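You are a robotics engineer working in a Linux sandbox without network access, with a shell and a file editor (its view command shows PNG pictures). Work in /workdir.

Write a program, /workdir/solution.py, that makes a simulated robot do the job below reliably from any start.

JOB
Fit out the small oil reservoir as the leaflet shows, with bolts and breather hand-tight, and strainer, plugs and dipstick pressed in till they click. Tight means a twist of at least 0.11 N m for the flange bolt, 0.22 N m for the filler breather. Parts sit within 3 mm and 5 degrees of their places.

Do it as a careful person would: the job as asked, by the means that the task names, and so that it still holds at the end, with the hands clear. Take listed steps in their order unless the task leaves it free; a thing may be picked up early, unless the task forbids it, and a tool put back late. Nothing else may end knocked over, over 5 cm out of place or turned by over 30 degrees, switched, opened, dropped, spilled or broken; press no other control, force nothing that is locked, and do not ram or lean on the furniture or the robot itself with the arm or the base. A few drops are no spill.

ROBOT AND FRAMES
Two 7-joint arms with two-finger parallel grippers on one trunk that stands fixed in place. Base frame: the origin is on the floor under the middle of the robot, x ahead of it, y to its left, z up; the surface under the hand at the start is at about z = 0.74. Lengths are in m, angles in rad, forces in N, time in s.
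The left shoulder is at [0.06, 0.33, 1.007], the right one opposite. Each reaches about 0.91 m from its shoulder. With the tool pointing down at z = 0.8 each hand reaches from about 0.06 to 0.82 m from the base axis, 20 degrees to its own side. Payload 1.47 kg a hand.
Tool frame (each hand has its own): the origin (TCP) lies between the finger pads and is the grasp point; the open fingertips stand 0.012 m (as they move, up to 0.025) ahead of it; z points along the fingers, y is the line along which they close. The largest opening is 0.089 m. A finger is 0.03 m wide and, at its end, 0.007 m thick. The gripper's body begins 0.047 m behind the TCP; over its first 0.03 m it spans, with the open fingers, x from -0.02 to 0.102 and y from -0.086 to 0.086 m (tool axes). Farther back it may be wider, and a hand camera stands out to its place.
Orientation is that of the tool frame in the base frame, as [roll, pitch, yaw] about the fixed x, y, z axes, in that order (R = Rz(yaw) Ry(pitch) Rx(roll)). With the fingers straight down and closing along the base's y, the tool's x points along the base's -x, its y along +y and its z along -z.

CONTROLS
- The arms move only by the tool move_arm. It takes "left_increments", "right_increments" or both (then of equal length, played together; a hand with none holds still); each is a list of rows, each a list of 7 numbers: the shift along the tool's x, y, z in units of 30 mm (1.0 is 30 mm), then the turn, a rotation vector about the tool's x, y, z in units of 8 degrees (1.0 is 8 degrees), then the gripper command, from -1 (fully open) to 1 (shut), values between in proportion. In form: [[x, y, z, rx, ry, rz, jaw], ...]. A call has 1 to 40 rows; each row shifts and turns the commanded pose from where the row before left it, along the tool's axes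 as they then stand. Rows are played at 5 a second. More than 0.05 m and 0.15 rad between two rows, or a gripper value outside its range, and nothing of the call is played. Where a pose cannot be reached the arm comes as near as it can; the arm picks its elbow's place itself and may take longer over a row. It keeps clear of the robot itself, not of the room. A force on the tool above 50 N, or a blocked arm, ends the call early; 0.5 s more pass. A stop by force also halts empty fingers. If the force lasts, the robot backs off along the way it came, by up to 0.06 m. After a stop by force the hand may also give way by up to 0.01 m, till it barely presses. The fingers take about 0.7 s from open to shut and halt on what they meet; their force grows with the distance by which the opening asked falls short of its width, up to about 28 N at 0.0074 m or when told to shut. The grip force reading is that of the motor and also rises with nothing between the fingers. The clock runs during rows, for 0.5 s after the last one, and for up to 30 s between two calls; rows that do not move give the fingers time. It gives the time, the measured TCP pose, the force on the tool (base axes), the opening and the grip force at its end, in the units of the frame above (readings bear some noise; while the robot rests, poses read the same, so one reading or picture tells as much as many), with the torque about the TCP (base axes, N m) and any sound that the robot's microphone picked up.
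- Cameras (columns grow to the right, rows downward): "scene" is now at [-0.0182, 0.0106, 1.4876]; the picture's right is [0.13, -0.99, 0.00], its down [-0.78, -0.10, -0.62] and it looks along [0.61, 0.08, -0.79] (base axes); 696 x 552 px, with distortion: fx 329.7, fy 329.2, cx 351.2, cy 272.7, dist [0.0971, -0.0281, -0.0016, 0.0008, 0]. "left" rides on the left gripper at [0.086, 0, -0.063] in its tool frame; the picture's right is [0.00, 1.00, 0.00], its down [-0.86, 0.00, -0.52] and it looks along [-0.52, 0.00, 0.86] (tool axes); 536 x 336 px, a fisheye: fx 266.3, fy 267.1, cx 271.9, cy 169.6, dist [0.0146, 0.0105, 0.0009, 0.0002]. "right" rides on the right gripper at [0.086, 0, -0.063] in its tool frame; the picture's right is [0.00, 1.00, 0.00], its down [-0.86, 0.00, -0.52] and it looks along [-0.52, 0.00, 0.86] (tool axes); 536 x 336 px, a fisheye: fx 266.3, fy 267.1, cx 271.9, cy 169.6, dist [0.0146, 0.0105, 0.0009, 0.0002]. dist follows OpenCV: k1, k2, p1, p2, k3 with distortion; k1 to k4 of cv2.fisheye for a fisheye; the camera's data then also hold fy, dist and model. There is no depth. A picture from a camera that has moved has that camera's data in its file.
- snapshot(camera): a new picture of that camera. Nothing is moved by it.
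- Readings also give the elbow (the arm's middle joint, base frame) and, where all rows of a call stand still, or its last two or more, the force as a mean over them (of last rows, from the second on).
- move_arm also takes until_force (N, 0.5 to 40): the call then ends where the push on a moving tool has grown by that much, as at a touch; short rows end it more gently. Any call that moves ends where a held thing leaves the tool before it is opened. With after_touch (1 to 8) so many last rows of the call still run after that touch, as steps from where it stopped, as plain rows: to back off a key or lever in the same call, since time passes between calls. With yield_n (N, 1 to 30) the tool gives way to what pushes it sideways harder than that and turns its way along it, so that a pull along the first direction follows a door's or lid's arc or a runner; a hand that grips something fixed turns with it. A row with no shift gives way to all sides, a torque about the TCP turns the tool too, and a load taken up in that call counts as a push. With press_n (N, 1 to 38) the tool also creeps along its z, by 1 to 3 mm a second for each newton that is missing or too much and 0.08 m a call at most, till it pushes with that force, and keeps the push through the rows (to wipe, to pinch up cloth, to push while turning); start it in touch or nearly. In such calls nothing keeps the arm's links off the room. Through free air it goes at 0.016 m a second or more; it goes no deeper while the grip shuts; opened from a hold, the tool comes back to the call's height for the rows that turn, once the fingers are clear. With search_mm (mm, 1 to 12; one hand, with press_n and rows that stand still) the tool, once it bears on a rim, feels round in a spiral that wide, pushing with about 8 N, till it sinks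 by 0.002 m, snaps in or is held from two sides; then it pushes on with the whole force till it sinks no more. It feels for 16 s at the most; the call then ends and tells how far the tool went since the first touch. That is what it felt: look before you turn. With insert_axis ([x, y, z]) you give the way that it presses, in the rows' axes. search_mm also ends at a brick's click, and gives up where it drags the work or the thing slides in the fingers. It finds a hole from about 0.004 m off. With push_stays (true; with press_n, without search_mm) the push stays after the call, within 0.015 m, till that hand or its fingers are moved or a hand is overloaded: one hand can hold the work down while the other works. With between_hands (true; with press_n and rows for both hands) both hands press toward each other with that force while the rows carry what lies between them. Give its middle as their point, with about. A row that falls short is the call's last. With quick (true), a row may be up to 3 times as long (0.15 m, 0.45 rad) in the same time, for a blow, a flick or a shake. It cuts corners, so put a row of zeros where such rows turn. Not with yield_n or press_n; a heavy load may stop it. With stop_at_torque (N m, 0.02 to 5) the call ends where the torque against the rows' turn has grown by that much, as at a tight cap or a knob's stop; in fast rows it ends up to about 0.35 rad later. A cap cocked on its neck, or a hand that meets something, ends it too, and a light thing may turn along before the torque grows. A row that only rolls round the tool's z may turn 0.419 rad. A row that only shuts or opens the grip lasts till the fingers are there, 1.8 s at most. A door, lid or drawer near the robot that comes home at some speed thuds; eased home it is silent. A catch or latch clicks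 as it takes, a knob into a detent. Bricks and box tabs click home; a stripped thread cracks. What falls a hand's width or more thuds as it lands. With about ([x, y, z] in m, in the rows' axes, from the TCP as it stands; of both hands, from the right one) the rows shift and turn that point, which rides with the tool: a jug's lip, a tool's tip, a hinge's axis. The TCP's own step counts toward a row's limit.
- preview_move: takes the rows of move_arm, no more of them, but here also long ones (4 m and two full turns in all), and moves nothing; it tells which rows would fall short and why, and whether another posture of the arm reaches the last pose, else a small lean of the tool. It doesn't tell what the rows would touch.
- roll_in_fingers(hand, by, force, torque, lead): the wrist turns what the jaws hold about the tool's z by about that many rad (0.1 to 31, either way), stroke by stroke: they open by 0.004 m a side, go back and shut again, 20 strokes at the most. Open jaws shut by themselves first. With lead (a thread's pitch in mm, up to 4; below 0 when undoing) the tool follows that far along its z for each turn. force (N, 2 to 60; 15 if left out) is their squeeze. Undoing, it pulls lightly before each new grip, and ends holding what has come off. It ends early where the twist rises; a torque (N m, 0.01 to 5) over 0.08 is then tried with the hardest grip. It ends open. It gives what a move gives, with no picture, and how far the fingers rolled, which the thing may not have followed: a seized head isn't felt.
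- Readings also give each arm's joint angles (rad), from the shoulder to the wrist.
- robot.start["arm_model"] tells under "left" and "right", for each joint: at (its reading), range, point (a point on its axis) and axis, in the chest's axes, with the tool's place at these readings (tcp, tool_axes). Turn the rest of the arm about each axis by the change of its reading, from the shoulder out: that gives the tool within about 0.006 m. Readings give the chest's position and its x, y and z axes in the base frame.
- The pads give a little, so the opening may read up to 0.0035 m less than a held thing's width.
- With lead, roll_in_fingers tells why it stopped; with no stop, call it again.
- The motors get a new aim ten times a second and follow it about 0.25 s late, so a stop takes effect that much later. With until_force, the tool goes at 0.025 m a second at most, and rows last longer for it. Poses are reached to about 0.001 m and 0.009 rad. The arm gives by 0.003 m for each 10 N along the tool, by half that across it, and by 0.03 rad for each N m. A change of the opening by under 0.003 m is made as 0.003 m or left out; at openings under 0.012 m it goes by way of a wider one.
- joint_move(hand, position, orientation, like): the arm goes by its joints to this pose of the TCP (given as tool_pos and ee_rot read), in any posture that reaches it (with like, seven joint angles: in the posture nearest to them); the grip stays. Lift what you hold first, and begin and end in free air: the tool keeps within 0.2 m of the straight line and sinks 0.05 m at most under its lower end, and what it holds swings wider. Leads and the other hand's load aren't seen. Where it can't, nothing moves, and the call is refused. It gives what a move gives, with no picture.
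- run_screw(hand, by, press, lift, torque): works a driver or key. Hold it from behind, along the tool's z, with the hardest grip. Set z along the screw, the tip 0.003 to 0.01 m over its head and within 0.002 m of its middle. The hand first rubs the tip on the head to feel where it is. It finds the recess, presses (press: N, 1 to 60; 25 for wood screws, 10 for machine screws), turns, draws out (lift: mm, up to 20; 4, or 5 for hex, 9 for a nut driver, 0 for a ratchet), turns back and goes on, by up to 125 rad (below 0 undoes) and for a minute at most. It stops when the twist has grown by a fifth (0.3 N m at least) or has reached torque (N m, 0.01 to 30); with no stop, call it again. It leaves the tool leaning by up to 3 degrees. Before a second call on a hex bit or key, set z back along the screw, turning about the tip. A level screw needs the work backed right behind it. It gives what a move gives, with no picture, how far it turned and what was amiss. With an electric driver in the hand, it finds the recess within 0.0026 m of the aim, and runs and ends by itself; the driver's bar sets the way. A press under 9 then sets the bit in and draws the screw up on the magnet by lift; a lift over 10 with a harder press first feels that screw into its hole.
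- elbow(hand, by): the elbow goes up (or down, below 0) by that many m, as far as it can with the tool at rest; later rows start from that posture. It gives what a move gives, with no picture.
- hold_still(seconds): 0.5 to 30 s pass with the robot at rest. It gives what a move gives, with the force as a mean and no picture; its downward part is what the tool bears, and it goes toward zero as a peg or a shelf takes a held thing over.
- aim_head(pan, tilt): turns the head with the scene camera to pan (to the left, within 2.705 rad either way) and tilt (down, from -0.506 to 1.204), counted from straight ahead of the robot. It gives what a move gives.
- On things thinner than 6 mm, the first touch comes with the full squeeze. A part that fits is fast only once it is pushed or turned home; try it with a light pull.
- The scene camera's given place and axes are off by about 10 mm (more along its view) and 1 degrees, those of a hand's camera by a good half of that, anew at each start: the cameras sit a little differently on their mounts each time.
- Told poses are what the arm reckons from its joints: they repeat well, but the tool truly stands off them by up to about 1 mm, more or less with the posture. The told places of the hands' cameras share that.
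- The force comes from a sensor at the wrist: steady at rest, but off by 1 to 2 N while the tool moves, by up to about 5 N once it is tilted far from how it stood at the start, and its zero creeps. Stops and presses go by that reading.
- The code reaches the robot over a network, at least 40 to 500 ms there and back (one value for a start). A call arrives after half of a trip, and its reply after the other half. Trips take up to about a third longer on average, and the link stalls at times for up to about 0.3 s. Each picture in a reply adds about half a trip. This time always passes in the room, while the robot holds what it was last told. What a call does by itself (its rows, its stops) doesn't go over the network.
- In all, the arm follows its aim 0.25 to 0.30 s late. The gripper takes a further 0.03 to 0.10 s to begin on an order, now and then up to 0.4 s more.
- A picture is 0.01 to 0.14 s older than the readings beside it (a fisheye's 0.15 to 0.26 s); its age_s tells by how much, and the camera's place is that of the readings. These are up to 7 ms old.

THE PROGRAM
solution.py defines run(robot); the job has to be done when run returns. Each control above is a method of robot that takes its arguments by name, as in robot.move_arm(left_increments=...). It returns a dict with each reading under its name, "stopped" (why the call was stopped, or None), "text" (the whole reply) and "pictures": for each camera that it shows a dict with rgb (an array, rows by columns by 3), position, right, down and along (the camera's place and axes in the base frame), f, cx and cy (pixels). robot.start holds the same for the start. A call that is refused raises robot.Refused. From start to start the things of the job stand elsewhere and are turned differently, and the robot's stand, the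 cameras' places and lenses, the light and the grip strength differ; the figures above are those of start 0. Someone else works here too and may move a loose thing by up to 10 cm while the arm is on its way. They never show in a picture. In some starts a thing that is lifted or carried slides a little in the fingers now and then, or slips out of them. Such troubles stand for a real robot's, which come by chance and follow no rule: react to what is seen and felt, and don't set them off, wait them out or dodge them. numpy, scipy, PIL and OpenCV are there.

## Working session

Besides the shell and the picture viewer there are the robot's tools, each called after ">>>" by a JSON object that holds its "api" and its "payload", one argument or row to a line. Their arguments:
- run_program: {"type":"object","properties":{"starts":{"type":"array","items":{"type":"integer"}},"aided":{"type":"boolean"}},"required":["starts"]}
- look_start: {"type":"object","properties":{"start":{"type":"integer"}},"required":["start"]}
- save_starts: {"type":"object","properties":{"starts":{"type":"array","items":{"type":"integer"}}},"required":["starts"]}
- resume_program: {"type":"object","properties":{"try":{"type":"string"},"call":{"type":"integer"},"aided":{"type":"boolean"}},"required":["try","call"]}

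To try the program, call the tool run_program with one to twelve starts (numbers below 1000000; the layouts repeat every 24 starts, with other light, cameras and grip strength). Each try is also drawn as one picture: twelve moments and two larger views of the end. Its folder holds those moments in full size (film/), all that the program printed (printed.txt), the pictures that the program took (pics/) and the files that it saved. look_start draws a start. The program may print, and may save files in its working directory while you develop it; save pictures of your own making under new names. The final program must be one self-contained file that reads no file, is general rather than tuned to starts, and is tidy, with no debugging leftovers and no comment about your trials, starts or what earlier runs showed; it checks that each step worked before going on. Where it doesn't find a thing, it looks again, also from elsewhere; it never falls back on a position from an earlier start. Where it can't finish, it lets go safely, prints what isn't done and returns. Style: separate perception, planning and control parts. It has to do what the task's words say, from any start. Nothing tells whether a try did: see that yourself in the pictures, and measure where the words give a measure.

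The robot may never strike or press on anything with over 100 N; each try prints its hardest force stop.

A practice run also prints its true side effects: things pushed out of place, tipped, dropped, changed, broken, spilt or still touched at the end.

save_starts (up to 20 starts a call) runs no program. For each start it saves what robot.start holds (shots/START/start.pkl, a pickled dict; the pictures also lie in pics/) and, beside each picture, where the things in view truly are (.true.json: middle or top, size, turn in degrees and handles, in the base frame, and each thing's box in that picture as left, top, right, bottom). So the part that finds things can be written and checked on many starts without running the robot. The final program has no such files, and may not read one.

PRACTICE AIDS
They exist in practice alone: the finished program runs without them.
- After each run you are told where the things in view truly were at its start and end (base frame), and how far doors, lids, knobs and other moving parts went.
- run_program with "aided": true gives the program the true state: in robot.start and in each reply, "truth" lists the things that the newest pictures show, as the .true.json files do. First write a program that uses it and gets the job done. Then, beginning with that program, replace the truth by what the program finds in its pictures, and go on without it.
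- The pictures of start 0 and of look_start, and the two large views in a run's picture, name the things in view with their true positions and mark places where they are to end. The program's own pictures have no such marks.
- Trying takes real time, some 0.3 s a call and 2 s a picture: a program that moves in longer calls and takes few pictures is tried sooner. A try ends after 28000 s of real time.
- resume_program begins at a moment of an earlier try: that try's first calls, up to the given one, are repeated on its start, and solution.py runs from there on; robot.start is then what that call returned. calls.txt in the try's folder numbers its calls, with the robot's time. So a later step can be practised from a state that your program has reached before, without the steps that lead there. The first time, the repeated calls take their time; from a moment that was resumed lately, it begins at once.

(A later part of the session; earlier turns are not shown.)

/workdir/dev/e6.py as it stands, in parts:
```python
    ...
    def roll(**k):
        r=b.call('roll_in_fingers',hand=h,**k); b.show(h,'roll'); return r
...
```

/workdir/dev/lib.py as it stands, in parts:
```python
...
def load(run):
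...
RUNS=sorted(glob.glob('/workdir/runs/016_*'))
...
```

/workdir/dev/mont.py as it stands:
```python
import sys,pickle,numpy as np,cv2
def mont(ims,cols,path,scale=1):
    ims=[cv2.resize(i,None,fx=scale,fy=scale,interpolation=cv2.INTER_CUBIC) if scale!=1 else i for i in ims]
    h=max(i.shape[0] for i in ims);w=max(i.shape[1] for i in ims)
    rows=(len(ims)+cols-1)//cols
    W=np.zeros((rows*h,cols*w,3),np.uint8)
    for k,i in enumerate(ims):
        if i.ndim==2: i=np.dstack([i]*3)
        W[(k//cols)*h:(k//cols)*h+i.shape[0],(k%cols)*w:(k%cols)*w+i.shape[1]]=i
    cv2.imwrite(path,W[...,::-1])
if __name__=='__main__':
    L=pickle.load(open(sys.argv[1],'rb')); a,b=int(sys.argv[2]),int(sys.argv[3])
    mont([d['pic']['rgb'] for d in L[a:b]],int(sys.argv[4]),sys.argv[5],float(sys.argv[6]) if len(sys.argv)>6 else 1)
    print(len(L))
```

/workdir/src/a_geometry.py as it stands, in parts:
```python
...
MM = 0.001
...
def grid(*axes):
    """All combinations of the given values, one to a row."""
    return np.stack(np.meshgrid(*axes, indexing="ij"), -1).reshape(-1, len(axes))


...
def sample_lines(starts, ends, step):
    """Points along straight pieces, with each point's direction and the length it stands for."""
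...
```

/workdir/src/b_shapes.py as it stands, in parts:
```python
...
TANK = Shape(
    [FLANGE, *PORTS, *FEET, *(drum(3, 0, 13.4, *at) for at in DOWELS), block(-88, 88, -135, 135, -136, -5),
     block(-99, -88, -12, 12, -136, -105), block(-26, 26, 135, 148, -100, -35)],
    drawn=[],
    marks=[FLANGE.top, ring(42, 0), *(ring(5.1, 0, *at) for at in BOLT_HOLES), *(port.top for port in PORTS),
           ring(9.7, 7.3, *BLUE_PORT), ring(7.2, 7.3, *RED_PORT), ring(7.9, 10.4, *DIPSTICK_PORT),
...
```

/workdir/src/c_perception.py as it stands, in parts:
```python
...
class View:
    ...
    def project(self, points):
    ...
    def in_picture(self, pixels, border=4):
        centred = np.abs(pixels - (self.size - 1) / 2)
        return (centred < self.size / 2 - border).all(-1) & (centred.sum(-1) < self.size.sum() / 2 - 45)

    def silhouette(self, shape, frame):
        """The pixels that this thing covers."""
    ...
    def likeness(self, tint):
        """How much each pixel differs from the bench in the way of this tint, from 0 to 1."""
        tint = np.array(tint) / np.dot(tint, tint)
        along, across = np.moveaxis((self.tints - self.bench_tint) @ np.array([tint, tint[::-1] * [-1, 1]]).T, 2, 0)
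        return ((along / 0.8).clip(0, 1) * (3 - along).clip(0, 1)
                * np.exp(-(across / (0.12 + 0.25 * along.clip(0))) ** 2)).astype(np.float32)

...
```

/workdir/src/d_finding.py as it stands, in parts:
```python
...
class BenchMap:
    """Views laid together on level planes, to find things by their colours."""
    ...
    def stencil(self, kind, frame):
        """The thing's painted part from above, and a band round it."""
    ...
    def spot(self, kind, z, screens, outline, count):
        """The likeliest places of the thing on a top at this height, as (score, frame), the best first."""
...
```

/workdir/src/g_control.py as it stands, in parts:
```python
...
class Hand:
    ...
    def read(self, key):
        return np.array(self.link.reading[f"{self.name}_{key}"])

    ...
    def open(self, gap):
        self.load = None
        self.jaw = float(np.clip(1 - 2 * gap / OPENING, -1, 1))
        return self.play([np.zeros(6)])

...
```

```bash
cd /workdir && cat src/d_finding.py src/e_planning.py
```

```text
def bench_tint(views, tank):
    """The colour of the bench round the reservoir, as this camera shows it."""
    points = tank.out(grid(span(-0.22, 0.22, 0.01), span(-0.45, 0.45, 0.01), [-BENCH_BELOW_FLANGE]))
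    tints = []
    for view in views:
        pixels, shown = view.shows(points, [(TANK, tank)])
        tints.append(view.sample(view.tints, pixels[None])[0, shown])
    return np.median(np.vstack(tints), 0)


def resting(kind, tilts, step):
    """The frames in which the thing can rest with these tilts, its anchor over the origin."""
    def angles(period):
        return span(0, period, step)[:-1] if period else [0]

    frames = []
    for tilt in tilts:
        for azimuth, spin in grid(angles(2 * np.pi if np.sin(tilt) > 0.01 else 0), angles(kind.period)):
            axes = about_z(azimuth) @ turn([0, tilt, 0]) @ about_z(spin)
            height = -(kind.shape.corners @ axes[2]).min() + (0 if tilt else kind.lift)
            frames.append(Frame(np.r_[-(axes @ kind.anchor)[:2], height], axes))
    return frames


class BenchMap:
    """Views laid together on level planes, to find things by their colours."""
    CELL, COARSE = 2 * MM, 4

    def __init__(self, views, low, high):
        self.views, self.low = views, np.array(low[:2])
        self.size = self.COARSE * np.ceil((np.array(high[:2]) - self.low) / self.CELL / self.COARSE).astype(int)
        self.coarse = [low[k] + self.CELL * (np.arange(0, self.size[k], self.COARSE) + (self.COARSE - 1) / 2) for k in (0, 1)]

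    def place(self, cells):
        return self.low + self.CELL * np.asarray(cells)

    def fuse(self, images, z, screens):
        """The weighted mean of one image for each view on this plane, and where it is known."""
        points = grid(*self.coarse, [z]).reshape(*(self.size // self.COARSE), 3)
        total = weight = 0
        for view, image in zip(self.views, images):
            covered = cv2.dilate(np.max([view.silhouette(*screen) for screen in [*view.fingers, *screens]], 0), np.ones((4, 4)))
            pixels, rays = view.project(points), view.camera.at - points
            trust = view.in_picture(pixels) * (0.3 * rays[..., 2].clip(0) / (rays ** 2).sum(2)) ** 3
            u, v, trust = cv2.split(cv2.resize(np.dstack([pixels, trust]).astype(np.float32), self.size[::-1]))
            trust = trust * (cv2.remap(covered, u, v, cv2.INTER_NEAREST, borderValue=1) == 0)
            total, weight = total + trust * cv2.remap(image, u, v, cv2.INTER_LINEAR), weight + trust
        return total / (weight + 1e-9), (weight > 0.06).astype(np.float32)

    def outline(self, z, screens):
        """The corners of the bench's top."""
        plain = [np.float32(np.abs((view.tints - view.bench_tint) / [0.1, 0.045]).max(2) < 1) for view in self.views]
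        share, known = self.fuse(plain, z, screens)
        top = cv2.morphologyEx(np.uint8(share * known > 0.6), cv2.MORPH_OPEN, np.ones((9, 9)))
        labels = ndimage.label(top)[0]
        areas = np.bincount(labels.ravel())
        cells = np.argwhere(top & (areas[labels] > 0.25 * areas[1:].max()))
        return self.place(cv2.convexHull(cells)[:, 0])

    def mask(self, outline):
        cells = np.round((outline - self.low) / self.CELL).astype(np.int32)
        return cv2.fillConvexPoly(np.zeros(self.size, np.float32), cells[:, ::-1].copy(), 1)

    def stencil(self, kind, frame):
        """The thing's painted part from above, and a band round it."""
        reach = int(np.linalg.norm(frame.out(kind.paint)[:, :2], axis=1).max() / self.CELL) + 8
        inside = np.zeros((2 * reach + 1,) * 2, np.float32)
        for solid in kind.shape.solids[kind.painted]:
            cells = np.round(frame.out(solid.corners)[:, 1::-1] / self.CELL + reach).astype(np.int32)
            cv2.fillConvexPoly(inside, cv2.convexHull(cells), 1)
        apart = ndimage.distance_transform_edt(inside == 0)
        return inside, np.float32((apart > 1.5) & (apart < 6))

    def spot(self, kind, z, screens, outline, count):
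        """The likeliest places of the thing on a top at this height, as (score, frame), the best first."""
        images, allowed = [view.likeness(kind.tint) for view in self.views], self.mask(outline)
        radius = np.linalg.norm((kind.paint - kind.anchor)[:, :2], axis=1).max()
        frames, scores, planes = resting(kind, kind.tilts, min(60 * DEG, 9 * MM / radius)), [], {}
        for frame in frames:
            height = round((frame.out(kind.anchor)[2] + frame.out(kind.paint)[:, 2].max()) / 2 / 0.004) * 0.004
            if height not in planes:
                like, known = self.fuse(images, z + height, screens)
                planes[height] = like * known * allowed, known * allowed
            inside, band = self.stencil(kind, frame)
            means = [cv2.filter2D(planes[height][0], -1, part, borderType=cv2.BORDER_CONSTANT)
                     / np.maximum(cv2.filter2D(planes[height][1], -1, part, borderType=cv2.BORDER_CONSTANT), least * part.sum())
                     for part, least in ((inside, 0.75), (band, 0.3))]
            scores.append(means[0] - means[1])
        best, which = np.max(scores, 0), np.argmax(scores, 0)
        found = []
        while len(found) < count and best.max() > 0.2:
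            cell = np.unravel_index(best.argmax(), best.shape)
            found.append((best[cell], frames[which[cell]].moved(np.r_[self.place(cell), z])))
            cv2.circle(best, (int(cell[1]), int(cell[0])), int(1.5 * min(radius, 0.06) / self.CELL), 0, -1)
        return found


def best_views(views, point, screens, count):
    """The nearest views that show this point."""
    showing = [view for view in views if view.shows(point[None], screens)[1][0]]
    return sorted(showing, key=lambda view: np.linalg.norm(view.camera.at - point))[:count]


def refine(kind, views, frame, screens, doubt=2 * MM):
    """Fit a resting thing closely. One that stands on an end is kept plumb."""
    lean = 0.06 if np.sin(frame.tilt) > 0.01 else 0
    return fit(views, kind.shape, frame, np.diag([doubt, doubt, doubt / 2, lean, lean, 0.06]), screens)


def merit(views, shape, frame, screens):
    return search(views, shape, [frame], np.zeros((1, 3)), screens)[0]


def recognise(kind, views, frames, reach, lifts, screens):
    """The best fit of the thing from these starting frames, shifted sideways by up to `reach` and up by `lifts`."""
    pixel = min(np.linalg.norm(view.camera.at - frames[0].at) / view.lens["f"] for view in views)
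    shifts = grid(*[span(-reach, reach, max(1.6 * pixel, reach / 10))] * 2, lifts)
    tries = sorted((search(views, kind.shape, [frame], shifts, screens) for frame in frames), key=lambda found: -found[0])
    rivals = {round(frame.tilt / (25 * DEG)): frame for _, frame in tries[::-1]}
    fits = [refine(kind, views, frame, screens) for frame in {*rivals.values(), *(frame for _, frame in tries[:3])}]
    return max(fits, key=lambda frame: merit(views, kind.shape, frame, screens))


def starting_frames(kind, rough, z, tilts=None):
    """The ways in which the thing may rest on a top at height z, given its rough frame."""
    anchor = rough.out(kind.anchor)
    if len(kind.tilts) > 1:
        return [frame.moved(np.r_[anchor[:2], z]) for frame in resting(kind, tilts or kind.tilts, 15 * DEG)]
    radius = np.linalg.norm((kind.paint - kind.anchor)[:, :2], axis=1).max()
    if not kind.period:
        return [rough]
    yaws = np.add.outer(span(-6, 6, 1.5) * MM / radius, np.arange(0, kind.period - 0.1, np.pi / 2)).ravel()
    return [Frame(anchor, about_z(yaw) @ rough.axes) @ Frame(-kind.anchor) for yaw in yaws]

# ======================================================================================
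# Planning
# ======================================================================================

class Arm:
    """One arm's kinematics, with the elbow kept up."""
    FREE = [0, 1, 3, 4, 5, 6]
    MAX_SWING = 165 * DEG       # of the heading, from straight away from the shoulder

    def __init__(self, name, start):
        model = start["arm_model"][name]
        chest = Frame(np.array(start["chest position"]), np.array(start["chest axes"]).T)
        self.name, self.zero, self.limits = name, np.array(model["at"]), np.array(model["range"])
        self.points, self.axes = chest.out(np.array(model["point"])), unit(np.array(model["axis"]) @ chest.axes.T)
        self.tool = chest @ Frame(np.array(model["tcp"]), Rotation.from_matrix(np.array(model["tool_axes"]).T).as_matrix())
        self.shoulder, self.sense = self.points[0], np.sign(self.axes[0, 2])
        self.side = np.sign(self.shoulder[1])

    def outward(self, points):
        return bearing(points[..., :3] - self.shoulder)

    def swing(self, poses):
        return wrap(poses[..., 3] - self.outward(poses))

    def distance(self, point):
        return np.linalg.norm((point[..., :3] - self.shoulder)[..., :2], axis=-1)

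    def forward(self, angles):
        """The TCP, the tool's axes, and each joint's point and axis, for rows of joint angles."""
        turns = turn(((angles - self.zero)[..., None] * self.axes).reshape(-1, 3)).reshape(-1, 7, 3, 3)
        axes, shift = np.tile(np.eye(3), (len(angles), 1, 1)), np.zeros((len(angles), 3))
        joint_points, joint_axes = [], []
        for i in range(7):
            joint_points.append(axes @ self.points[i] + shift)
            joint_axes.append(axes @ self.axes[i])
            axes = axes @ turns[:, i]
            shift = joint_points[-1] - axes @ self.points[i]
        return axes @ self.tool.at + shift, axes @ self.tool.axes, np.stack(joint_points, 1), np.stack(joint_axes, 1)

    def solve(self, poses):
        """Joint angles for these poses, and the strain of each (infinite where out of reach)."""
        wanted = tool_axes(poses)
        angles = np.tile([0, 0.3, 0, 1.8, 0, 1.1, 0], (len(poses), 1))
        angles[:, 0], angles[:, 6] = self.sense * self.outward(poses), -self.sense * self.swing(poses)
        low, high = self.limits.T + [[0.08], [-0.08]]
        low[3], low[5] = 0.62, 0.2      # short of the stretched arm and the stretched wrist
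        todo = np.arange(len(poses))
        for _ in range(18):
            at, axes, joint_points, joint_axes = self.forward(angles[todo])
            error = np.c_[poses[todo, :3] - at, 0.15 * np.cross(axes, wanted[todo], axis=1).sum(2)]
            off = np.linalg.norm(error, axis=1) > 0.5 * MM
            slopes = np.concatenate([np.cross(joint_axes, at[:, None] - joint_points), 0.3 * joint_axes], 2)
            slopes, todo = slopes[off][:, self.FREE], todo[off]
            if not len(todo):
                break
            step = np.linalg.solve(slopes @ slopes.transpose(0, 2, 1) + 1e-4 * np.eye(6), slopes @ error[off, :, None])[..., 0]
            angles[todo[:, None], self.FREE] += step * 0.5 / np.maximum(np.abs(step).max(1, keepdims=True), 0.5)
            angles = np.clip(angles, low, high)
        strain = (2 * np.maximum(1.0 - angles[:, 3], 0) + np.maximum(angles[:, 3] - 2.7, 0)
                  + 2 * np.maximum(0.45 - angles[:, 5], 0) + np.maximum(np.abs(angles[:, 6]) - 2.3, 0))
        strain[todo] = np.inf
        strain[np.abs(self.swing(poses)) > self.MAX_SWING] = np.inf
        return angles, strain

    def forearm(self, angles):
        """Points on the underside of the wrist and forearm."""
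        joints = self.forward(angles)[2]
        middles = joints[:, 5, None] + np.linspace(0, 1, 6)[:, None] * (joints[:, 3] - joints[:, 5])[:, None]
        ball = np.vstack([ring(60, -15, count=8), ring(35, -50, count=6), [[0, 0, -0.06]]])
        return (middles[:, :, None] + ball).reshape(len(angles), -1, 3)


class Terrain:
    """How high things stand over each spot, padded by each of MARGINS (sideways, upward)."""
    CELL, CORNER, CELLS = 2.5 * MM, np.array([-0.05, -0.95]), (520, 760)
    TIGHT, SNUG, EASY, WIDE = range(4)
    MARGINS = [(0, 1 * MM), (5 * MM, 3 * MM), (10 * MM, 6 * MM), (17.5 * MM, 20 * MM)]

    def __init__(self, bench, obstacles):
        self.bench = bench
        tops = np.zeros(self.CELLS, np.float32)
        pieces = [frame.out(solid.corners) for shape, frame in obstacles for solid in shape.solids]
        for corners in sorted(pieces, key=lambda corners: corners[:, 2].max()):
            cells = np.round((corners[:, :2] - self.CORNER) / self.CELL).astype(np.int32)
            cv2.fillConvexPoly(tops, cv2.convexHull(cells[:, ::-1].copy()), float(corners[:, 2].max()))
        self.layers = []
        for sideways, upward in self.MARGINS:
            disc = cv2.getStructuringElement(cv2.MORPH_ELLIPSE, (2 * round(sideways / self.CELL) + 1,) * 2)
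            self.layers.append(np.maximum(cv2.dilate(tops, disc) + upward, bench))
        self.layers[self.WIDE] = np.maximum(self.layers[self.WIDE], bench + 25 * MM)

    def height(self, points, layer):
        i, j = (np.clip((points[..., k] - self.CORNER[k]) / self.CELL + 0.5, 0, self.CELLS[k] - 1).astype(np.int32)
                for k in (0, 1))
        return self.layers[layer][i, j]

    def room(self, points, layer):
        """The least height of each set of points over the terrain; below 0 they run into it."""
        return (points[..., 2] - self.height(points, layer)).min(-1)

    def rise_needed(self, poses, cloud):
        """How far each pose has to be raised for this cloud (tool axes) to travel freely."""
        return np.maximum(-self.room(clouds_at(poses, cloud), self.WIDE), 0)


def clouds_at(poses, cloud):
    return (cloud.astype(np.float32) @ tool_axes(poses).astype(np.float32).transpose(0, 2, 1)
            + poses[:, None, :3].astype(np.float32))


def plan_route(arm, terrain, start, goal, cloud):
    """The poses of a way from over `start` to over `goal` that clears the terrain.

    The start's heading is counted on from the bearing of the arm, so that it tells the way round.
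    """
    def with_swing(pose, swing):
        return np.r_[pose[:3], swing, pose[4]]

    def drawn_in(pose, distance):
        nearer = pose.copy()
        nearer[:2] = (arm.shoulder + level(arm.outward(pose)) * min(distance, arm.distance(pose)))[:2]
        return nearer

    first, last = with_swing(start, start[3] - arm.outward(start)), with_swing(goal, arm.swing(goal))
    middle = (first + last) / 2
    level_middle = middle * [1, 1, 1, 1, 0]
    best = None
    for stops in ([], [drawn_in(middle, 0.55)], [drawn_in(level_middle, 0.5)],
                  [drawn_in(first, arm.distance(first) - 0.12), drawn_in(last, arm.distance(last) - 0.12)]):
        corners = [first, *stops, last]
        poses = np.vstack([np.linspace(a, b, 2 + int(np.linalg.norm((b - a) * [1, 1, 1, 0.13, 0.3]) / 0.012))[:-1]
                           for a, b in zip(corners, corners[1:])] + [last])
        poses[:, 3] += arm.outward(poses)
        poses[:, 2] = upper_hull(ndimage.maximum_filter1d(poses[:, 2] + terrain.rise_needed(poses, cloud), 3))
        misses = np.isinf(arm.solve(poses[::2])[1]).sum()
        if best is None or misses < best[0]:
            best = misses, poses
        if not misses:
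            break
    return best[1]


def upper_hull(values):
    """The lowest arch that lies over all these values."""
    knots = [0]
    while knots[-1] < len(values) - 1:
        rest = np.arange(knots[-1] + 1, len(values))
        knots.append(rest[np.argmax((values[rest] - values[knots[-1]]) / (rest - knots[-1]))])
    return np.interp(np.arange(len(values)), knots, values[knots])


def plan_view(arm, terrain, now, target, distance, slant, earlier=(), sightlines=None):
    """A pose from which the hand's camera shows the target, from another side than `earlier` eyes."""
    swing, lean, scale, aside = grid(span(-160, 160, 20) * DEG, span(-15, 45, 15) * DEG,
                                     [1, 1.3, 1.7], np.array([0, -14, 14]) * DEG).T
    dip = CAMERA_DIP + aside
    local = CAMERA_AT + distance * scale[:, None] * np.c_[-np.sin(dip), 0 * dip, np.cos(dip)]
    poses = poses_holding(local, target, arm.outward(target) + swing, lean)
    eyes = poses[:, :3] + tool_axes(poses) @ CAMERA_AT
    towards = unit(eyes - target)
    cost = (1.5 * np.abs(np.arccos(towards[:, 2]) - slant) + 1.5 * (scale - 1) + np.abs(aside) + 0.4 * np.abs(lean)
            + 0.1 * np.abs(arm.swing(poses) - arm.swing(now)) + 0.5 * np.linalg.norm(poses[:, :3] - now[:3], axis=1))
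    for eye in earlier:
        cost += 3 * np.maximum(45 * DEG - np.arccos(np.clip(towards @ unit(eye - target), -1, 1)), 0)
    rays = target + span(0.02, 0.2, 0.01)[:, None] * towards[:, None]
    cost += 4 * ((sightlines or terrain).room(rays, Terrain.SNUG) < 0)
    angles, strain = arm.solve(poses)
    for i in np.argsort(cost + strain):
        if np.isinf(strain[i]):
            break
        if (not terrain.rise_needed(poses[[i]], hand_cloud(89))[0]
                and terrain.room(arm.forearm(angles[[i]]), Terrain.WIDE)[0] > 0):
            return poses[i]
    return None
```

```bash
cd /workdir && cat src/g_control.py dev/rec.py dev/j_collect.py dev/lib.py dev/t12.py dev/t13.py
```

```text
# ======================================================================================
# Control
# ======================================================================================

class Slipped(Trouble):
    """What the hand held has left it."""


class Hand:
    """One arm with its gripper, wrist sensor and camera."""

    def __init__(self, link, name):
        self.link, self.name, self.arm = link, name, Arm(name, link.reading)
        self.jaw = -1.0
        self.mount = np.zeros(6)        # the camera's mounting error
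        self.tank = None                # where this hand finds the reservoir
        self.load = None                # points of what it holds, in tool axes
        self.home = np.r_[self.arm.shoulder[:2] + [0.2, 0.22 * self.arm.side], 1.1, self.arm.side * 48 * DEG, 0]

    def read(self, key):
        return np.array(self.link.reading[f"{self.name}_{key}"])

    @property
    def tool(self):
        return Frame(self.read("tool_pos"), Rotation.from_euler("xyz", self.read("ee_rot")).as_matrix())

    @property
    def gap(self):
        return float(self.read("finger_gap"))

    @property
    def pose(self):
        """The tool's pose, its heading counted the way round that the wrist has really turned."""
        pose = pose_of(self.tool)
        swing, wrist = self.arm.swing(pose), -self.arm.sense * self.read("joint angles")[6]
        if abs(swing) > 100 * DEG and abs(wrist) > 1:
            swing = wrist + wrap(swing - wrist)
        pose[3] = self.arm.outward(pose) + swing
        return pose

    @property
    def cloud(self):
        hand = hand_cloud(round(self.gap / MM))
        return hand if self.load is None else np.vstack([hand, self.load])

    def play(self, rows, **options):
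        """Play rows of shifts (m) and turns (rad) in tool axes."""
        rows = [[*(row[:3] / 0.03).tolist(), *(row[3:] / (8 * DEG)).tolist(), self.jaw] for row in np.array(rows, float)]
        for first in range(0, len(rows), 40):
            reply = self.link.call("move_arm", **{f"{self.name}_increments": rows[first:first + 40]}, **options)
            if reply["stopped"]:
                break
        if self.load is not None and self.gap < 1.5 * MM:
            self.load = None
            raise Slipped(f"the {self.name} hand lost what it held")
        return reply

    def follow(self, poses, step=0.045, swing=0.14, **options):
        """Go through these poses, starting and ending gently, by at most `step` and `swing` a row."""
        poses = np.vstack([self.pose, poses])
        poses[:, 3] = np.unwrap(poses[:, 3])
        change = np.diff(poses, axis=0)
        effort = np.r_[0, np.cumsum(1e-9 + np.maximum(np.linalg.norm(change[:, :3], axis=1) / step,
                                                      np.linalg.norm(change[:, 3:], axis=1) / swing))]
        pace = np.ones(int(np.ceil(effort[-1] + 0.5)))
        if len(pace) > 2:
            pace = np.r_[0.35, 0.75, pace[2:], 0.75, 0.35]
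        marks = np.cumsum(pace) * effort[-1] / pace.sum()
        frames = [self.tool, *map(tool_frame, np.array([np.interp(marks, effort, column) for column in poses.T]).T)]
        steps = [a.inverse() @ b for a, b in zip(frames, frames[1:])]
        return self.play([*(np.r_[s.at, rotvec_of(s.axes)] for s in steps), np.zeros(6)], **options)

    def miss(self, pose):
        """How far the fingers are from where this pose puts them."""
        probes = np.array([[0, 0, 0.02], [0.03, 0, 0.02]])
        return np.linalg.norm(self.tool.out(probes) - tool_frame(pose).out(probes), axis=1).max()

    def glide(self, poses, **options):
        """Follow the poses through free air, and make sure of arriving."""
        poses = np.atleast_2d(poses)
        if self.load is not None:
            options = {"step": 0.03, "swing": 0.12, **options}
        reply = self.follow(poses, **options)
        if reply["stopped"] or self.miss(poses[-1]) > 8 * MM:
            raise Trouble(f"the {self.name} arm did not get there: {reply['stopped'] or 'it fell short'}")

    def settle(self, pose):
        for _ in range(3):
            if self.miss(pose) < 0.8 * MM:
                break
            self.glide(pose)

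    def travel(self, goal, terrain):
        """Rise, cross over the terrain and come down at the goal."""
        route = plan_route(self.arm, terrain, self.pose, goal, self.cloud)
        if route[0, 2] > self.pose[2] + 2 * MM:
            self.glide(route[0])
        self.glide(route)
        if route[-1, 2] > goal[2] + 1 * MM:
            self.glide(goal)

    def open(self, gap):
        self.load = None
        self.jaw = float(np.clip(1 - 2 * gap / OPENING, -1, 1))
        return self.play([np.zeros(6)])

    def shut(self):
        self.jaw = 1.0
        return self.play([np.zeros(6)])

    def touch(self, depth, force=3, step=3 * MM):
        """Go straight down until something bears, by `depth` at most. Tells whether it did."""
        return bool(self.follow([raised(self.pose, -depth)], step=step, until_force=force)["stopped"])

    def unwind(self, pose):
        """Go by the joints to this pose in free air, with the elbow up and the wrist unwound."""
        orientation = Rotation.from_matrix(tool_axes(pose)).as_euler("xyz")
        self.link.call("joint_move", hand=self.name, position=pose[:3].tolist(), orientation=orientation.tolist(),
                       like=self.arm.solve(pose[None])[0][0].tolist())

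    def look(self):
        picture = self.link.call("snapshot", camera=self.name)["pictures"][self.name]
        return View(picture, self.tool, self.gap, self.mount)


class Link:
    """The robot, with its latest readings and what its microphone has picked up."""

    def __init__(self, robot):
        self.robot, self.reading, self.sounds = robot, robot.start, []

    def call(self, control, **arguments):
        try:
            reply = getattr(self.robot, control)(**arguments)
        except self.robot.Refused as refusal:
            raise Trouble(f"{control} was refused: {refusal}") from refusal
        if "clock" in reply:
            self.reading = reply
        if reply.get("heard"):
            self.sounds.append(reply["heard"])
        return reply



# ---------------------------------------------------------------- development recorder
import pickle as _pickle, time as _time
class _Recorder:
    def __init__(s,robot):
        s._r=robot; s.start=robot.start; s.Refused=robot.Refused; s.log=[]; s.last=robot.start; s.n=0; s.calls=open('trace.txt','w'); s.tag=''; s.truth=[]
    def __getattr__(s,name):
        def f(**k):
            s.n+=1
            try: r=getattr(s._r,name)(**k)
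            except s.Refused as e:
                print(s.n,name,'REFUSED',e,file=s.calls,flush=True); raise
            if name=='snapshot':
                c=k['camera']; s.log.append(dict(pic=r['pictures'][c],cam=c,tag=s.tag,truth=r.get('truth'),state={a:b for a,b in s.last.items() if a not in('pictures','truth','arm_model','text')},n=s.n))
                print(s.n,'snapshot',c,'#%d'%(len(s.log)-1),s.tag,file=s.calls,flush=True)
            else:
                s.last=r; h=k.get('hand') or ('left' if 'left_increments' in k else 'right')
                o={a:(round(b,3) if isinstance(b,float) else b) for a,b in k.items() if 'increments' not in a and a not in('hand','like','position','orientation','insert_axis')}
                x={a:str(b)[:110] for a,b in r.items() if b is not None and not a.startswith(('left_','right_','chest','head','pictures','truth','text','clock','stops so')) and 'joints allow' not in a}
                print(s.n,r['clock'],name[:5],h[0],len(k.get(h+'_increments',[])),o or '',r[h+'_tool_pos'],r[h+'_ee_rot'],'F',r[h+'_wrist_force'],'T',r[h+'_torque'],'g',r[h+'_finger_gap'],'q',np.round(r[h+'_joint angles'],1).tolist(),x or '',file=s.calls,flush=True)
            return r
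        return f
_run=run
def run(robot):
    global REC
    REC=_Recorder(robot); t=_time.process_time()
    try: _run(REC)
    finally:
        _pickle.dump(REC.log,open('log.pkl','wb')); print('cpu',round(_time.process_time()-t),'pictures',len(REC.log))
NAMES={'suction strainer':'strainer','cork gasket':'gasket','cover plate':'cover','flange bolt':'bolt','filler screen':'screen','filler breather':'breather','blue port plug':'blue plug','red port plug':'red plug','dipstick':'dipstick','dipstick stand':'stand','bolt holder':'holder','gasket rest':'rest'}
def run(robot):
    link=Link(robot); hands=[Hand(link,n) for n in('left','right')]; bench=.74
    for h in hands: h.unwind(h.home)
    link.call('aim_head',pan=0.0,tilt=0.85); robot.tag='scene'
    scene=View(link.call('snapshot',camera='scene')['pictures']['scene'])
    rough,score=find_tank(scene,bench)
    leaf=(Shape([block(190,600,-30,700,-136,135)]),rough)
    T=Terrain(bench,[(Shape([block(-400,600,-800,800,-136,-5)]),rough),(TANK,rough),leaf]); sight=Terrain(bench,[(TANK,rough)])
    for h in hands:
        views=[]; robot.tag='tank'; tank=rough; S=[]
        for k in range(4):
            p=plan_view(h.arm,T,h.pose,tank.at,.19,25*DEG,[v.camera.at for v in views]); h.travel(p,T); v=h.look()
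            v.tank,s=tank_in_view(v,tank,.01 if views else .04); S.append(s)
            if s>.6: views.append(v); h.mount,tank,e=calibrate(views,rough,.002)
        h.shut(); at=tank.out(np.array([-.035,h.arm.side*.050,0]))
        p=poses_holding([0,0,fingertip(0)],at+[0,0,.012],[tank.yaw+(np.pi if 0 else 0)],[0])[0]
        h.travel(p,T); h.settle(p); ok=h.touch(.025,step=2*MM); z=h.tool.out(np.array([0,0,fingertip(0)]))[2]
        h.glide(raised(h.pose,.05)); h.open(OPENING)
        m,tank,e=calibrate(views,Frame(np.r_[tank.at[:2],z]),.0004); print(round(min(S),2),round(z,4),np.round(tank.at,4),round(tank.yaw,4),round(e,2)); robot.log[0][h.name]=(m,tank.at,tank.yaw)
        h.mount=m; h.tank=tank; robot.tag='survey'
        for dx,dy in ([(-.17,.1),(-.12,.4),(.08,.35)] if h.name=='left' else [(-.17,-.1),(-.12,-.4),(.15,-.38),(.18,-.15)]):
            p=plan_view(h.arm,T,h.pose,tank.out(np.array([dx,dy,-.126])),.31,8*DEG,sightlines=sight); h.travel(p,T); h.look()
        h.travel(h.home,T)
    things={}
    for d in robot.log:
        for t in d['truth']:
            if t['name'] in NAMES:
                k=[k for k in things if k[0]==t['name'] and (t['name']!='flange bolt' or np.hypot(k[1]-t['centre'][0],k[2]-t['centre'][1])<.015)]
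                things[k[0] if k else (t['name'],*t['centre'][:2])]=t
    def frame(t):
        n=NAMES[t['name']]; R=about_z((t['yaw']+(90 if n in('gasket','cover','rest') else 0))*DEG)
        if n=='strainer': R=R@turn([0,np.pi/2,0])
        return SHAPES[n],Frame(np.array(t['centre']),R)
    obs=[(TANK,tank),(Shape([block(190,600,-30,700,-136,135)]),tank)]
    T=Terrain(bench,obs+[frame(t) for t in things.values()])
    cur=None
    for t in sorted(things.values(),key=lambda t:-t['centre'][1]):
        n=NAMES[t['name']]
        if n in('rest','holder','stand'): continue
        c=np.array(t['centre'])+([0,0,.04] if n=='dipstick' else 0); h=min(hands,key=lambda h:h.arm.distance(c))
        if cur and cur is not h: cur.travel(cur.home,T)
        cur=h; eyes=[]; robot.tag='close %s %.3f %.3f'%(n,*c[:2])
        sight=Terrain(bench,obs+[frame(u) for u in things.values() if np.linalg.norm(np.array(u['centre'])[:2]-c[:2])>.01])
        for k in range(2):
            p=plan_view(h.arm,T,h.pose,c,.2 if n in('gasket','cover') else .16,35*DEG,eyes,sight)
            if p is None: print('no view',n); break
            try: h.travel(p,T)
            except Trouble as e: print(n,e); h.glide(raised(h.pose,.1)); h.unwind(h.home); continue
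            eyes.append(h.look().camera.at)
    cur.travel(cur.home,T)
import sys,glob,pickle,time,json
sys.path.insert(0,'/workdir/dev')
from mont import mont
for _f in sorted(glob.glob('/workdir/src/*.py')): exec(compile(open(_f).read(),_f,'exec'))
np.set_printoptions(precision=4,suppress=True,linewidth=200)
def mkview(d,mount=np.zeros(6)):
    h=d['cam']
    if h=='scene': return View(d['pic'])
    st=d['state']; v=View(d['pic'],Frame(np.array(st[h+'_tool_pos']),Rotation.from_euler('xyz',st[h+'_ee_rot']).as_matrix()),st[h+'_finger_gap'],mount); v.d=d; return v
def draw(v,items,scale=3,box=None,centre=None):
    im=cv2.resize(v.rgb,None,fx=scale,fy=scale,interpolation=cv2.INTER_CUBIC); allp=[]
    for shape,frame in items:
        for u in trace(v,shape,frame).pixels: cv2.circle(im,tuple(np.round(((u+.5)*scale-.5)*16).astype(int)),12,(0,255,0),-1,cv2.LINE_AA,4)
    if box is not None:
        c=v.project(items[0][1].at if centre is None else centre)*scale; im=cv2.getRectSubPix(im,(int(box*scale),int(box*scale)),tuple(map(float,c)))
    return im
NAMES={'suction strainer':'strainer','cork gasket':'gasket','cover plate':'cover','flange bolt':'bolt','filler screen':'screen','filler breather':'breather','blue port plug':'blue plug','red port plug':'red plug','dipstick':'dipstick','dipstick stand':'stand','bolt holder':'holder','gasket rest':'rest','leaflet':'leaflet'}
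def true_frame(t):
    n=NAMES[t['name']]; R=about_z((t['yaw']+(90 if n in('gasket','cover') else 0))*DEG)
    if t.get('tilt'): R=R@turn([0,t['tilt']*DEG,0])
    return Frame(np.array(t['centre'],float),R)
def load(run):
    L=pickle.load(open(run+'/log.pkl','rb'))
    V=[]
    for d in L:
        v=mkview(d,L[0][d['cam']][0] if d['cam']!='scene' else np.zeros(6)); v.d=d; v.tag=d['tag']; v.cam=d['cam']; V.append(v)
    tanks={h:Frame(L[0][h][1],about_z(L[0][h][2])) for h in('left','right')}
    for h in tanks:
        bt=bench_tint([v for v in V if v.cam==h and v.tag=='tank'],tanks[h])
        for v in V:
            if v.cam==h: v.bench_tint=bt
    return V,tanks
def closes(run):
    V,tanks=load(run); G={}
    for v in V:
        if v.tag.startswith('close'): G.setdefault(v.tag,[]).append(v)
    for tag,vs in G.items():
        w=tag.split(); n=' '.join(w[1:-2]); c=np.array(list(map(float,w[-2:])))
        T=[t for t in vs[-1].d['truth'] if NAMES.get(t['name'])==n]
        if not T: continue
        t=min(T,key=lambda t:np.linalg.norm(t['centre'][:2]-c))
        if np.linalg.norm(t['centre'][:2]-c)<.01: yield n,t,vs,tanks[vs[0].cam]
RUNS=sorted(glob.glob('/workdir/runs/016_*'))
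KINDS={'strainer':STRAINER,'gasket':GASKET,'cover':COVER,'bolt':BOLT,'screen':SCREEN,'breather':BREATHER,'blue plug':BLUE_PLUG,'red plug':RED_PLUG,'dipstick':DIPSTICK,'stand':STAND,'holder':HOLDER,'rest':REST,'leaflet':LEAFLET}
SHAPES={k:v.shape for k,v in KINDS.items()}
exec(open('/workdir/dev/lib.py').read())
cv2.setNumThreads(1)
for run in RUNS[int(sys.argv[1])::int(sys.argv[2])]:
    V,tanks=load(run); tank=tanks['right']; S=[v for v in V if v.tag=='survey']; t0=time.time()
    T={}
    for v in V[::-1]:
        if not v.tag.startswith('close'):
            for t in v.d['truth']:
                if t['name'] in NAMES: T[NAMES[t['name']],*np.round(t['centre'][:2],2)]=t
    z=tank.at[2]-.136; M=BenchMap(S,tank.at-[.32,.64,0],tank.at+[.38,.64,0]); screens=[(TANK,tank)]; outline=M.outline(z,screens)
    out=[]
    for n in('leaflet','dipstick','gasket','cover','holder','stand','strainer','breather','screen','blue plug','red plug','bolt'):
        k=KINDS[n]; N=4 if n=='bolt' else 1; t1=time.time()
        C=M.spot(k,z,screens,outline if n!='leaflet' else cv2.convexHull(np.float32(np.vstack([outline,tank.at[:2]+[[.38,.6],[.38,-.6]]])))[:,0],N+2); t2=time.time(); R=[]
        for c,f in C:
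            vs=best_views(S,f.out(k.anchor)+[0,0,.01],screens,3)
            if not vs: continue
            g=recognise(k,vs,starting_frames(k,f,z),.006 if k.shape.radius<.06 else .01,[0],screens); R.append((c,share_seen(vs,k.shape,g,screens),g))
        R.sort(key=lambda r:-r[0]-r[1]); s=''
        for i,(c,e,g) in enumerate(R):
            t=min([t for kk,t in T.items() if kk[0]==n] or [{'centre':[9,9,9],'tilt':0}],key=lambda t:np.linalg.norm(t['centre']-g.at)); d=np.linalg.norm(t['centre']-g.at)*1e3
            s+=(' | ' if i==N else ' ')+'%.2f/%.2f:%s%s'%(c,e,'%.0f'%d if d<99 else 'x','' if abs(t['tilt']-g.tilt/DEG)<8 or i>=N else '!T')
        out.append(n[:4]+s); screens+=[(k.shape,g) for _,_,g in R[:N]]
    print(run[-3:],round(time.time()-t0),'; '.join(out),flush=True)
exec(open('/workdir/dev/lib.py').read())
ims=[]
for run in [RUNS[0],RUNS[7]]:
    V,tanks=load(run); tank=tanks['right']; S=[v for v in V if v.tag=='survey']
    T={NAMES.get(t['name']):t for v in V for t in v.d['truth']}
    z=tank.at[2]-.136; M=BenchMap(S,tank.at-[.32,.64,0],tank.at+[.38,.64,0]); screens=[(TANK,tank)]; outline=M.outline(z,screens); m=M.mask(outline)
    screens+=[(SHAPES[n],true_frame(T[n])) for n in('leaflet','dipstick','gasket','cover','holder')]
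    l,k=M.fuse([v.likeness(STEEL) for v in S],z+.008,screens); ims.append(np.uint8(np.dstack([l*k,l*k*m,(1-k)*.6+.2*m])*255)[::-1,::-1])
    print([(round(c,2),f.at) for c,f in M.spot(STAND,z,screens,outline,5)],T['stand']['centre'])
    a,k=M.fuse([v.tints[...,0]-v.bench_tint[0] for v in S],z,screens);b,k=M.fuse([v.tints[...,1]-v.bench_tint[1] for v in S],z,screens); ims.append(np.uint8(np.clip(np.dstack([128+a*600,128+b*1500,128-a*600]),0,255))[::-1,::-1])
mont(ims,2,'tmp/m.png',1.2)
```

View /workdir/start0/pics/000_scene.png

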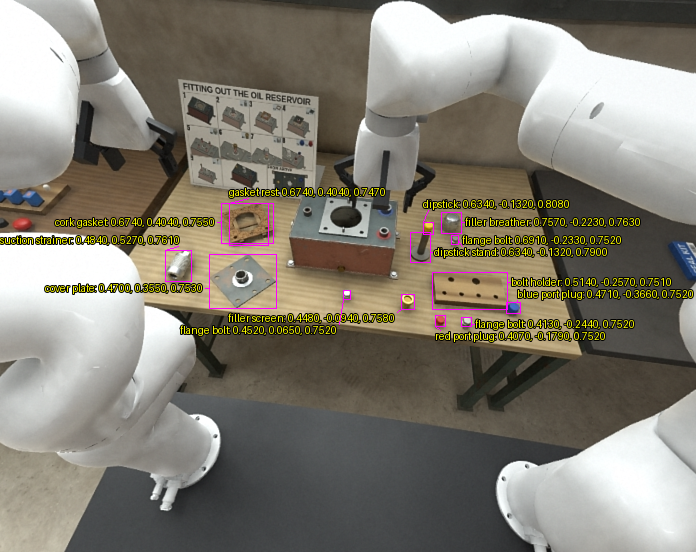

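```bash
cd /workdir && python3 - <<'E'
import pickle,glob,numpy as np
exec(open('dev/lib.py').read())
V,tanks=load(RUNS[0]); S=[v for v in V if v.tag=='survey']
mont([v.rgb for v in S],3,'tmp/m.png',1.0)
print(RUNS)
for t in S[0].d['truth']: print(t)
E
```

```text
['/workdir/runs/016_start100', '/workdir/runs/016_start101', '/workdir/runs/016_start102', '/workdir/runs/016_start103', '/workdir/runs/016_start104', '/workdir/runs/016_start105', '/workdir/runs/016_start107', '/workdir/runs/016_start111', '/workdir/runs/016_start113', '/workdir/runs/016_start117', '/workdir/runs/016_start119', '/workdir/runs/016_start99']
{'name': 'cork gasket', 'centre': [0.668, 0.261, 0.755], 'size': [0.124, 0.132, 0.003], 'yaw': -66.0, 'tilt': 0, 'foot_top_z': [0.754, 0.757]}
{'name': 'cover plate', 'centre': [0.458, 0.385, 0.753], 'size': [0.124, 0.132, 0.026], 'yaw': 90.0, 'tilt': 0, 'foot_top_z': [0.74, 0.766]}
{'name': 'filler screen', 'centre': [0.464, -0.115, 0.758], 'size': [0.031, 0.031, 0.036], 'yaw': -98.0, 'tilt': 0, 'foot_top_z': [0.74, 0.776]}
{'name': 'suction strainer', 'centre': [0.69, 0.423, 0.761], 'size': [0.042, 0.042, 0.08], 'yaw': 167.0, 'tilt': 90, 'foot_top_z': [0.74, 0.782]}
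{'name': 'flange bolt', 'centre': [0.441, -0.432, 0.752], 'size': [0.021, 0.021, 0.024], 'yaw': 0.0, 'tilt': 0, 'foot_top_z': [0.74, 0.763]}
{'name': 'flange bolt', 'centre': [0.485, -0.027, 0.752], 'size': [0.021, 0.021, 0.024], 'yaw': -112.0, 'tilt': 0, 'foot_top_z': [0.74, 0.763]}
{'name': 'flange bolt', 'centre': [0.486, -0.184, 0.752], 'size': [0.021, 0.021, 0.024], 'yaw': -132.0, 'tilt': 0, 'foot_top_z': [0.74, 0.763]}
{'name': 'filler breather', 'centre': [0.825, -0.27, 0.763], 'size': [0.053, 0.048, 0.046], 'yaw': -166.0, 'tilt': 0, 'foot_top_z': [0.74, 0.786]}
{'name': 'red port plug', 'centre': [0.5, -0.451, 0.752], 'size': [0.023, 0.023, 0.024], 'yaw': 118.0, 'tilt': 0, 'foot_top_z': [0.74, 0.764]}
{'name': 'blue port plug', 'centre': [0.613, -0.169, 0.752], 'size': [0.028, 0.028, 0.024], 'yaw': 119.0, 'tilt': 0, 'foot_top_z': [0.74, 0.764]}
{'name': 'dipstick', 'centre': [0.618, -0.275, 0.808], 'size': [0.024, 0.024, 0.112], 'yaw': -125.0, 'tilt': 0, 'foot_top_z': [0.752, 0.864]}
{'name': 'gasket rest', 'centre': [0.668, 0.261, 0.747], 'size': [0.08, 0.144, 0.014], 'yaw': -66.0, 'tilt': 0, 'foot_top_z': [0.74, 0.754]}
{'name': 'dipstick stand', 'centre': [0.618, -0.275, 0.79], 'size': [0.058, 0.058, 0.1], 'yaw': -125.0, 'tilt': 0, 'foot_top_z': [0.74, 0.84]}
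{'name': 'bolt holder', 'centre': [0.5, -0.305, 0.751], 'size': [0.18, 0.092, 0.022], 'yaw': -90.0, 'tilt': 0, 'foot_top_z': [0.74, 0.762]}
```

View /workdir/tmp/m.png

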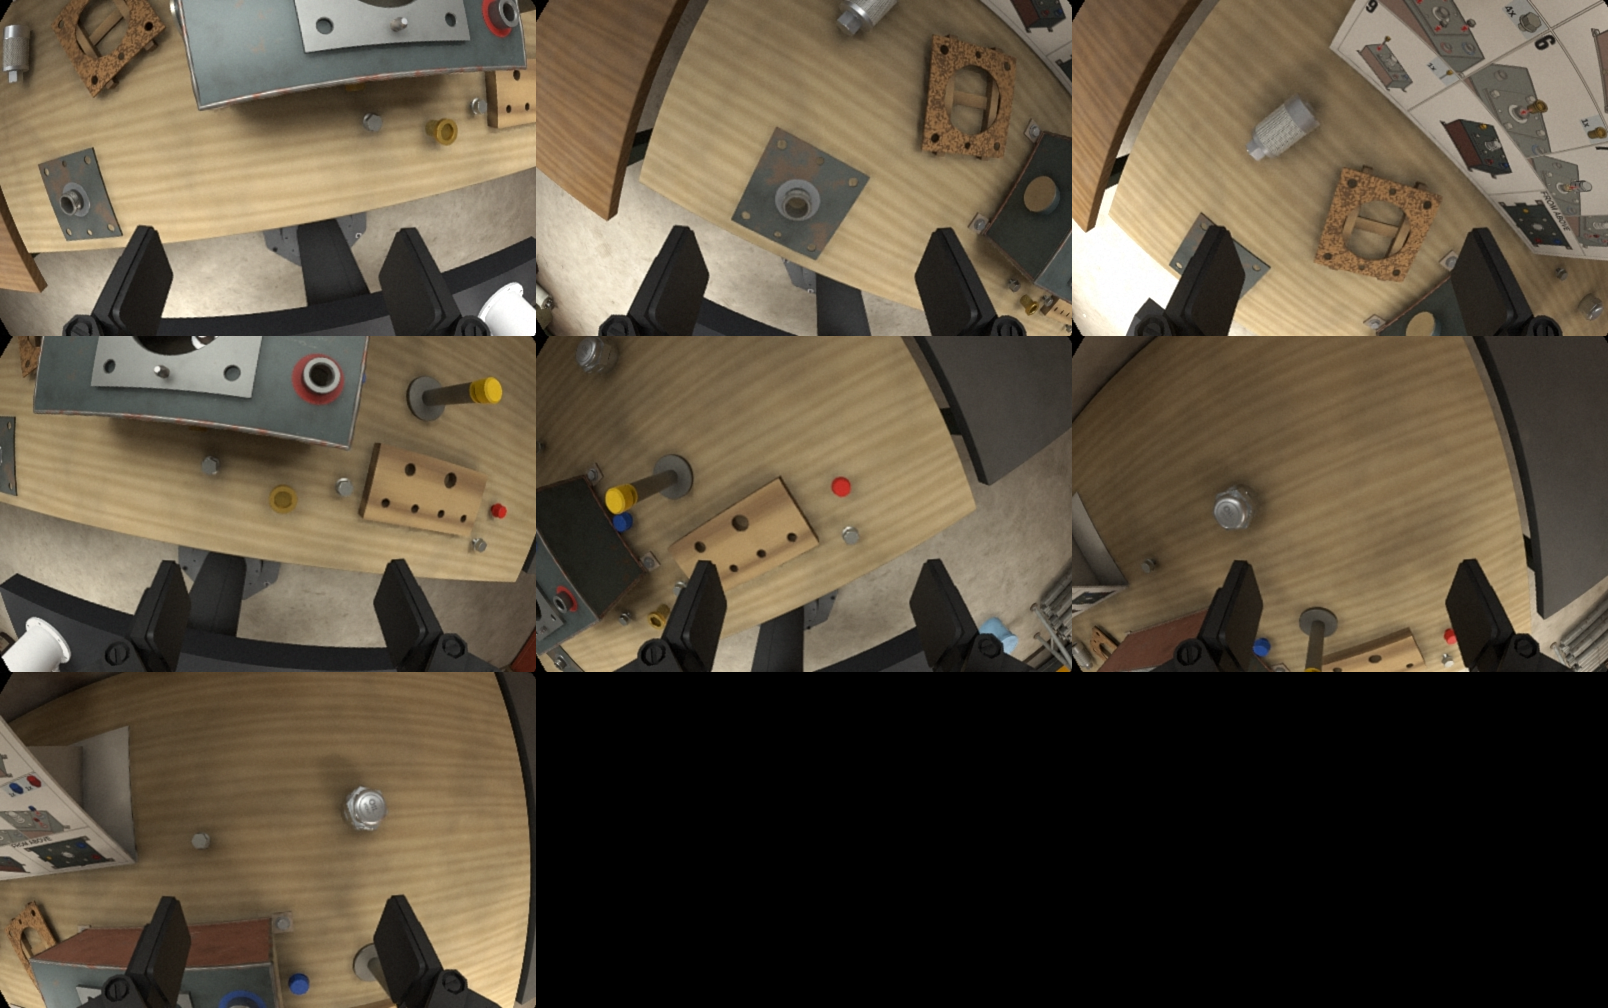

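```bash
cd /workdir && python3 - <<'E'
import re
s=open('src/d_finding.py').read()
a=s.index('class BenchMap:'); b=s.index('    def stencil(self')
s=s[:a]+'''class BenchMap:
    """Views laid together on level planes, to find things on the bench by their colours."""
    CELL, COARSE = 2 * MM, 4

    def __init__(self, views, low, high, outline=None):
        self.views, self.low = views, np.array(low[:2])
        self.size = self.COARSE * np.ceil((np.array(high[:2]) - self.low) / self.CELL / self.COARSE).astype(int)
        self.coarse = [low[k] + self.CELL * (np.arange(0, self.size[k], self.COARSE) + (self.COARSE - 1) / 2) for k in (0, 1)]
        self.beyond = [np.zeros(view.size[::-1], np.uint8) for view in views]
        if outline is not None:
            rim = sample_lines(outline, np.roll(outline, -1, 0), 0.01)[0]
            for view, mask in zip(views, self.beyond):
                mask += 1 - cv2.fillPoly(mask.copy(), [np.round(view.project(rim).clip(-4000, 4000)).astype(np.int32)], 1)

    def place(self, cells):
        return self.low + self.CELL * np.asarray(cells)

    def fuse(self, images, z, screens):
        """The weighted mean of one image for each view on this plane, and where it is known."""
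        points = grid(*self.coarse, [z]).reshape(*(self.size // self.COARSE), 3)
        total = weight = 0
        for view, image, beyond in zip(self.views, images, self.beyond):
            covered = np.max([beyond, *(view.silhouette(*screen) for screen in [*view.fingers, *screens])], 0)
            pixels, rays = view.project(points), view.camera.at - points
            trust = view.in_picture(pixels) * (0.3 * rays[..., 2].clip(0) / (rays ** 2).sum(2)) ** 3
            u, v, trust = cv2.split(cv2.resize(np.dstack([pixels, trust]).astype(np.float32), self.size[::-1]))
            trust = trust * (cv2.remap(cv2.dilate(covered, np.ones((4, 4))), u, v, cv2.INTER_NEAREST, borderValue=1) == 0)
            total, weight = total + trust * cv2.remap(image, u, v, cv2.INTER_LINEAR), weight + trust
        return total / (weight + 1e-9), (weight > 0.06).astype(np.float32)

    def outline(self, z, screens):
        """The corners of the bench's top."""
        plain = [np.float32(np.abs((view.tints - view.bench_tint - [0.04, 0.015]) / [0.14, 0.06]).max(2) < 1)
                 for view in self.views]
        share, known = self.fuse(plain, z, screens)
        top = cv2.morphologyEx(np.uint8(share * known > 0.6), cv2.MORPH_OPEN, np.ones((9, 9)))
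        labels = ndimage.label(top)[0]
        areas = np.bincount(labels.ravel())
        corners = self.place(cv2.convexHull(np.argwhere(top & (areas[labels] > 0.25 * areas[1:].max())))[:, 0])
        return np.c_[corners, np.full(len(corners), z)]

'''+s[b:]
s=s.replace('def spot(self, kind, z, screens, outline, count):','def spot(self, kind, z, screens, count):')
s=s.replace('images, allowed = [view.likeness(kind.tint) for view in self.views], self.mask(outline)','images = [view.likeness(kind.tint) for view in self.views]')
s=s.replace('planes[height] = like * known * allowed, known * allowed','planes[height] = like * known, known')
open('src/d_finding.py','w').write(s)
E
cat > dev/t14.py <<'E'
exec(open('/workdir/dev/lib.py').read())
ims=[]
for run in RUNS:
    V,tanks=load(run); tank=tanks['right']; S=[v for v in V if v.tag=='survey']
    z=tank.at[2]-.136; M=BenchMap(S,tank.at-[.34,.68,0],tank.at+[.46,.68,0]); screens=[(TANK,tank)]; o=M.outline(z,screens)
    ch=[M.fuse([v.rgb[...,c].astype(np.float32) for v in S],z,screens)[0] for c in range(3)]
    im=np.uint8(np.dstack(ch).clip(0,255)).copy()
    cv2.polylines(im,[np.int32(((o[:,:2]-M.low)/M.CELL)[:,::-1])],True,(0,255,0),1)
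    ims.append(im[::-1,::-1])
mont(ims,3,'tmp/m.png',0.85)
E
python3 dev/t14.py
```

```text
(no output)
```

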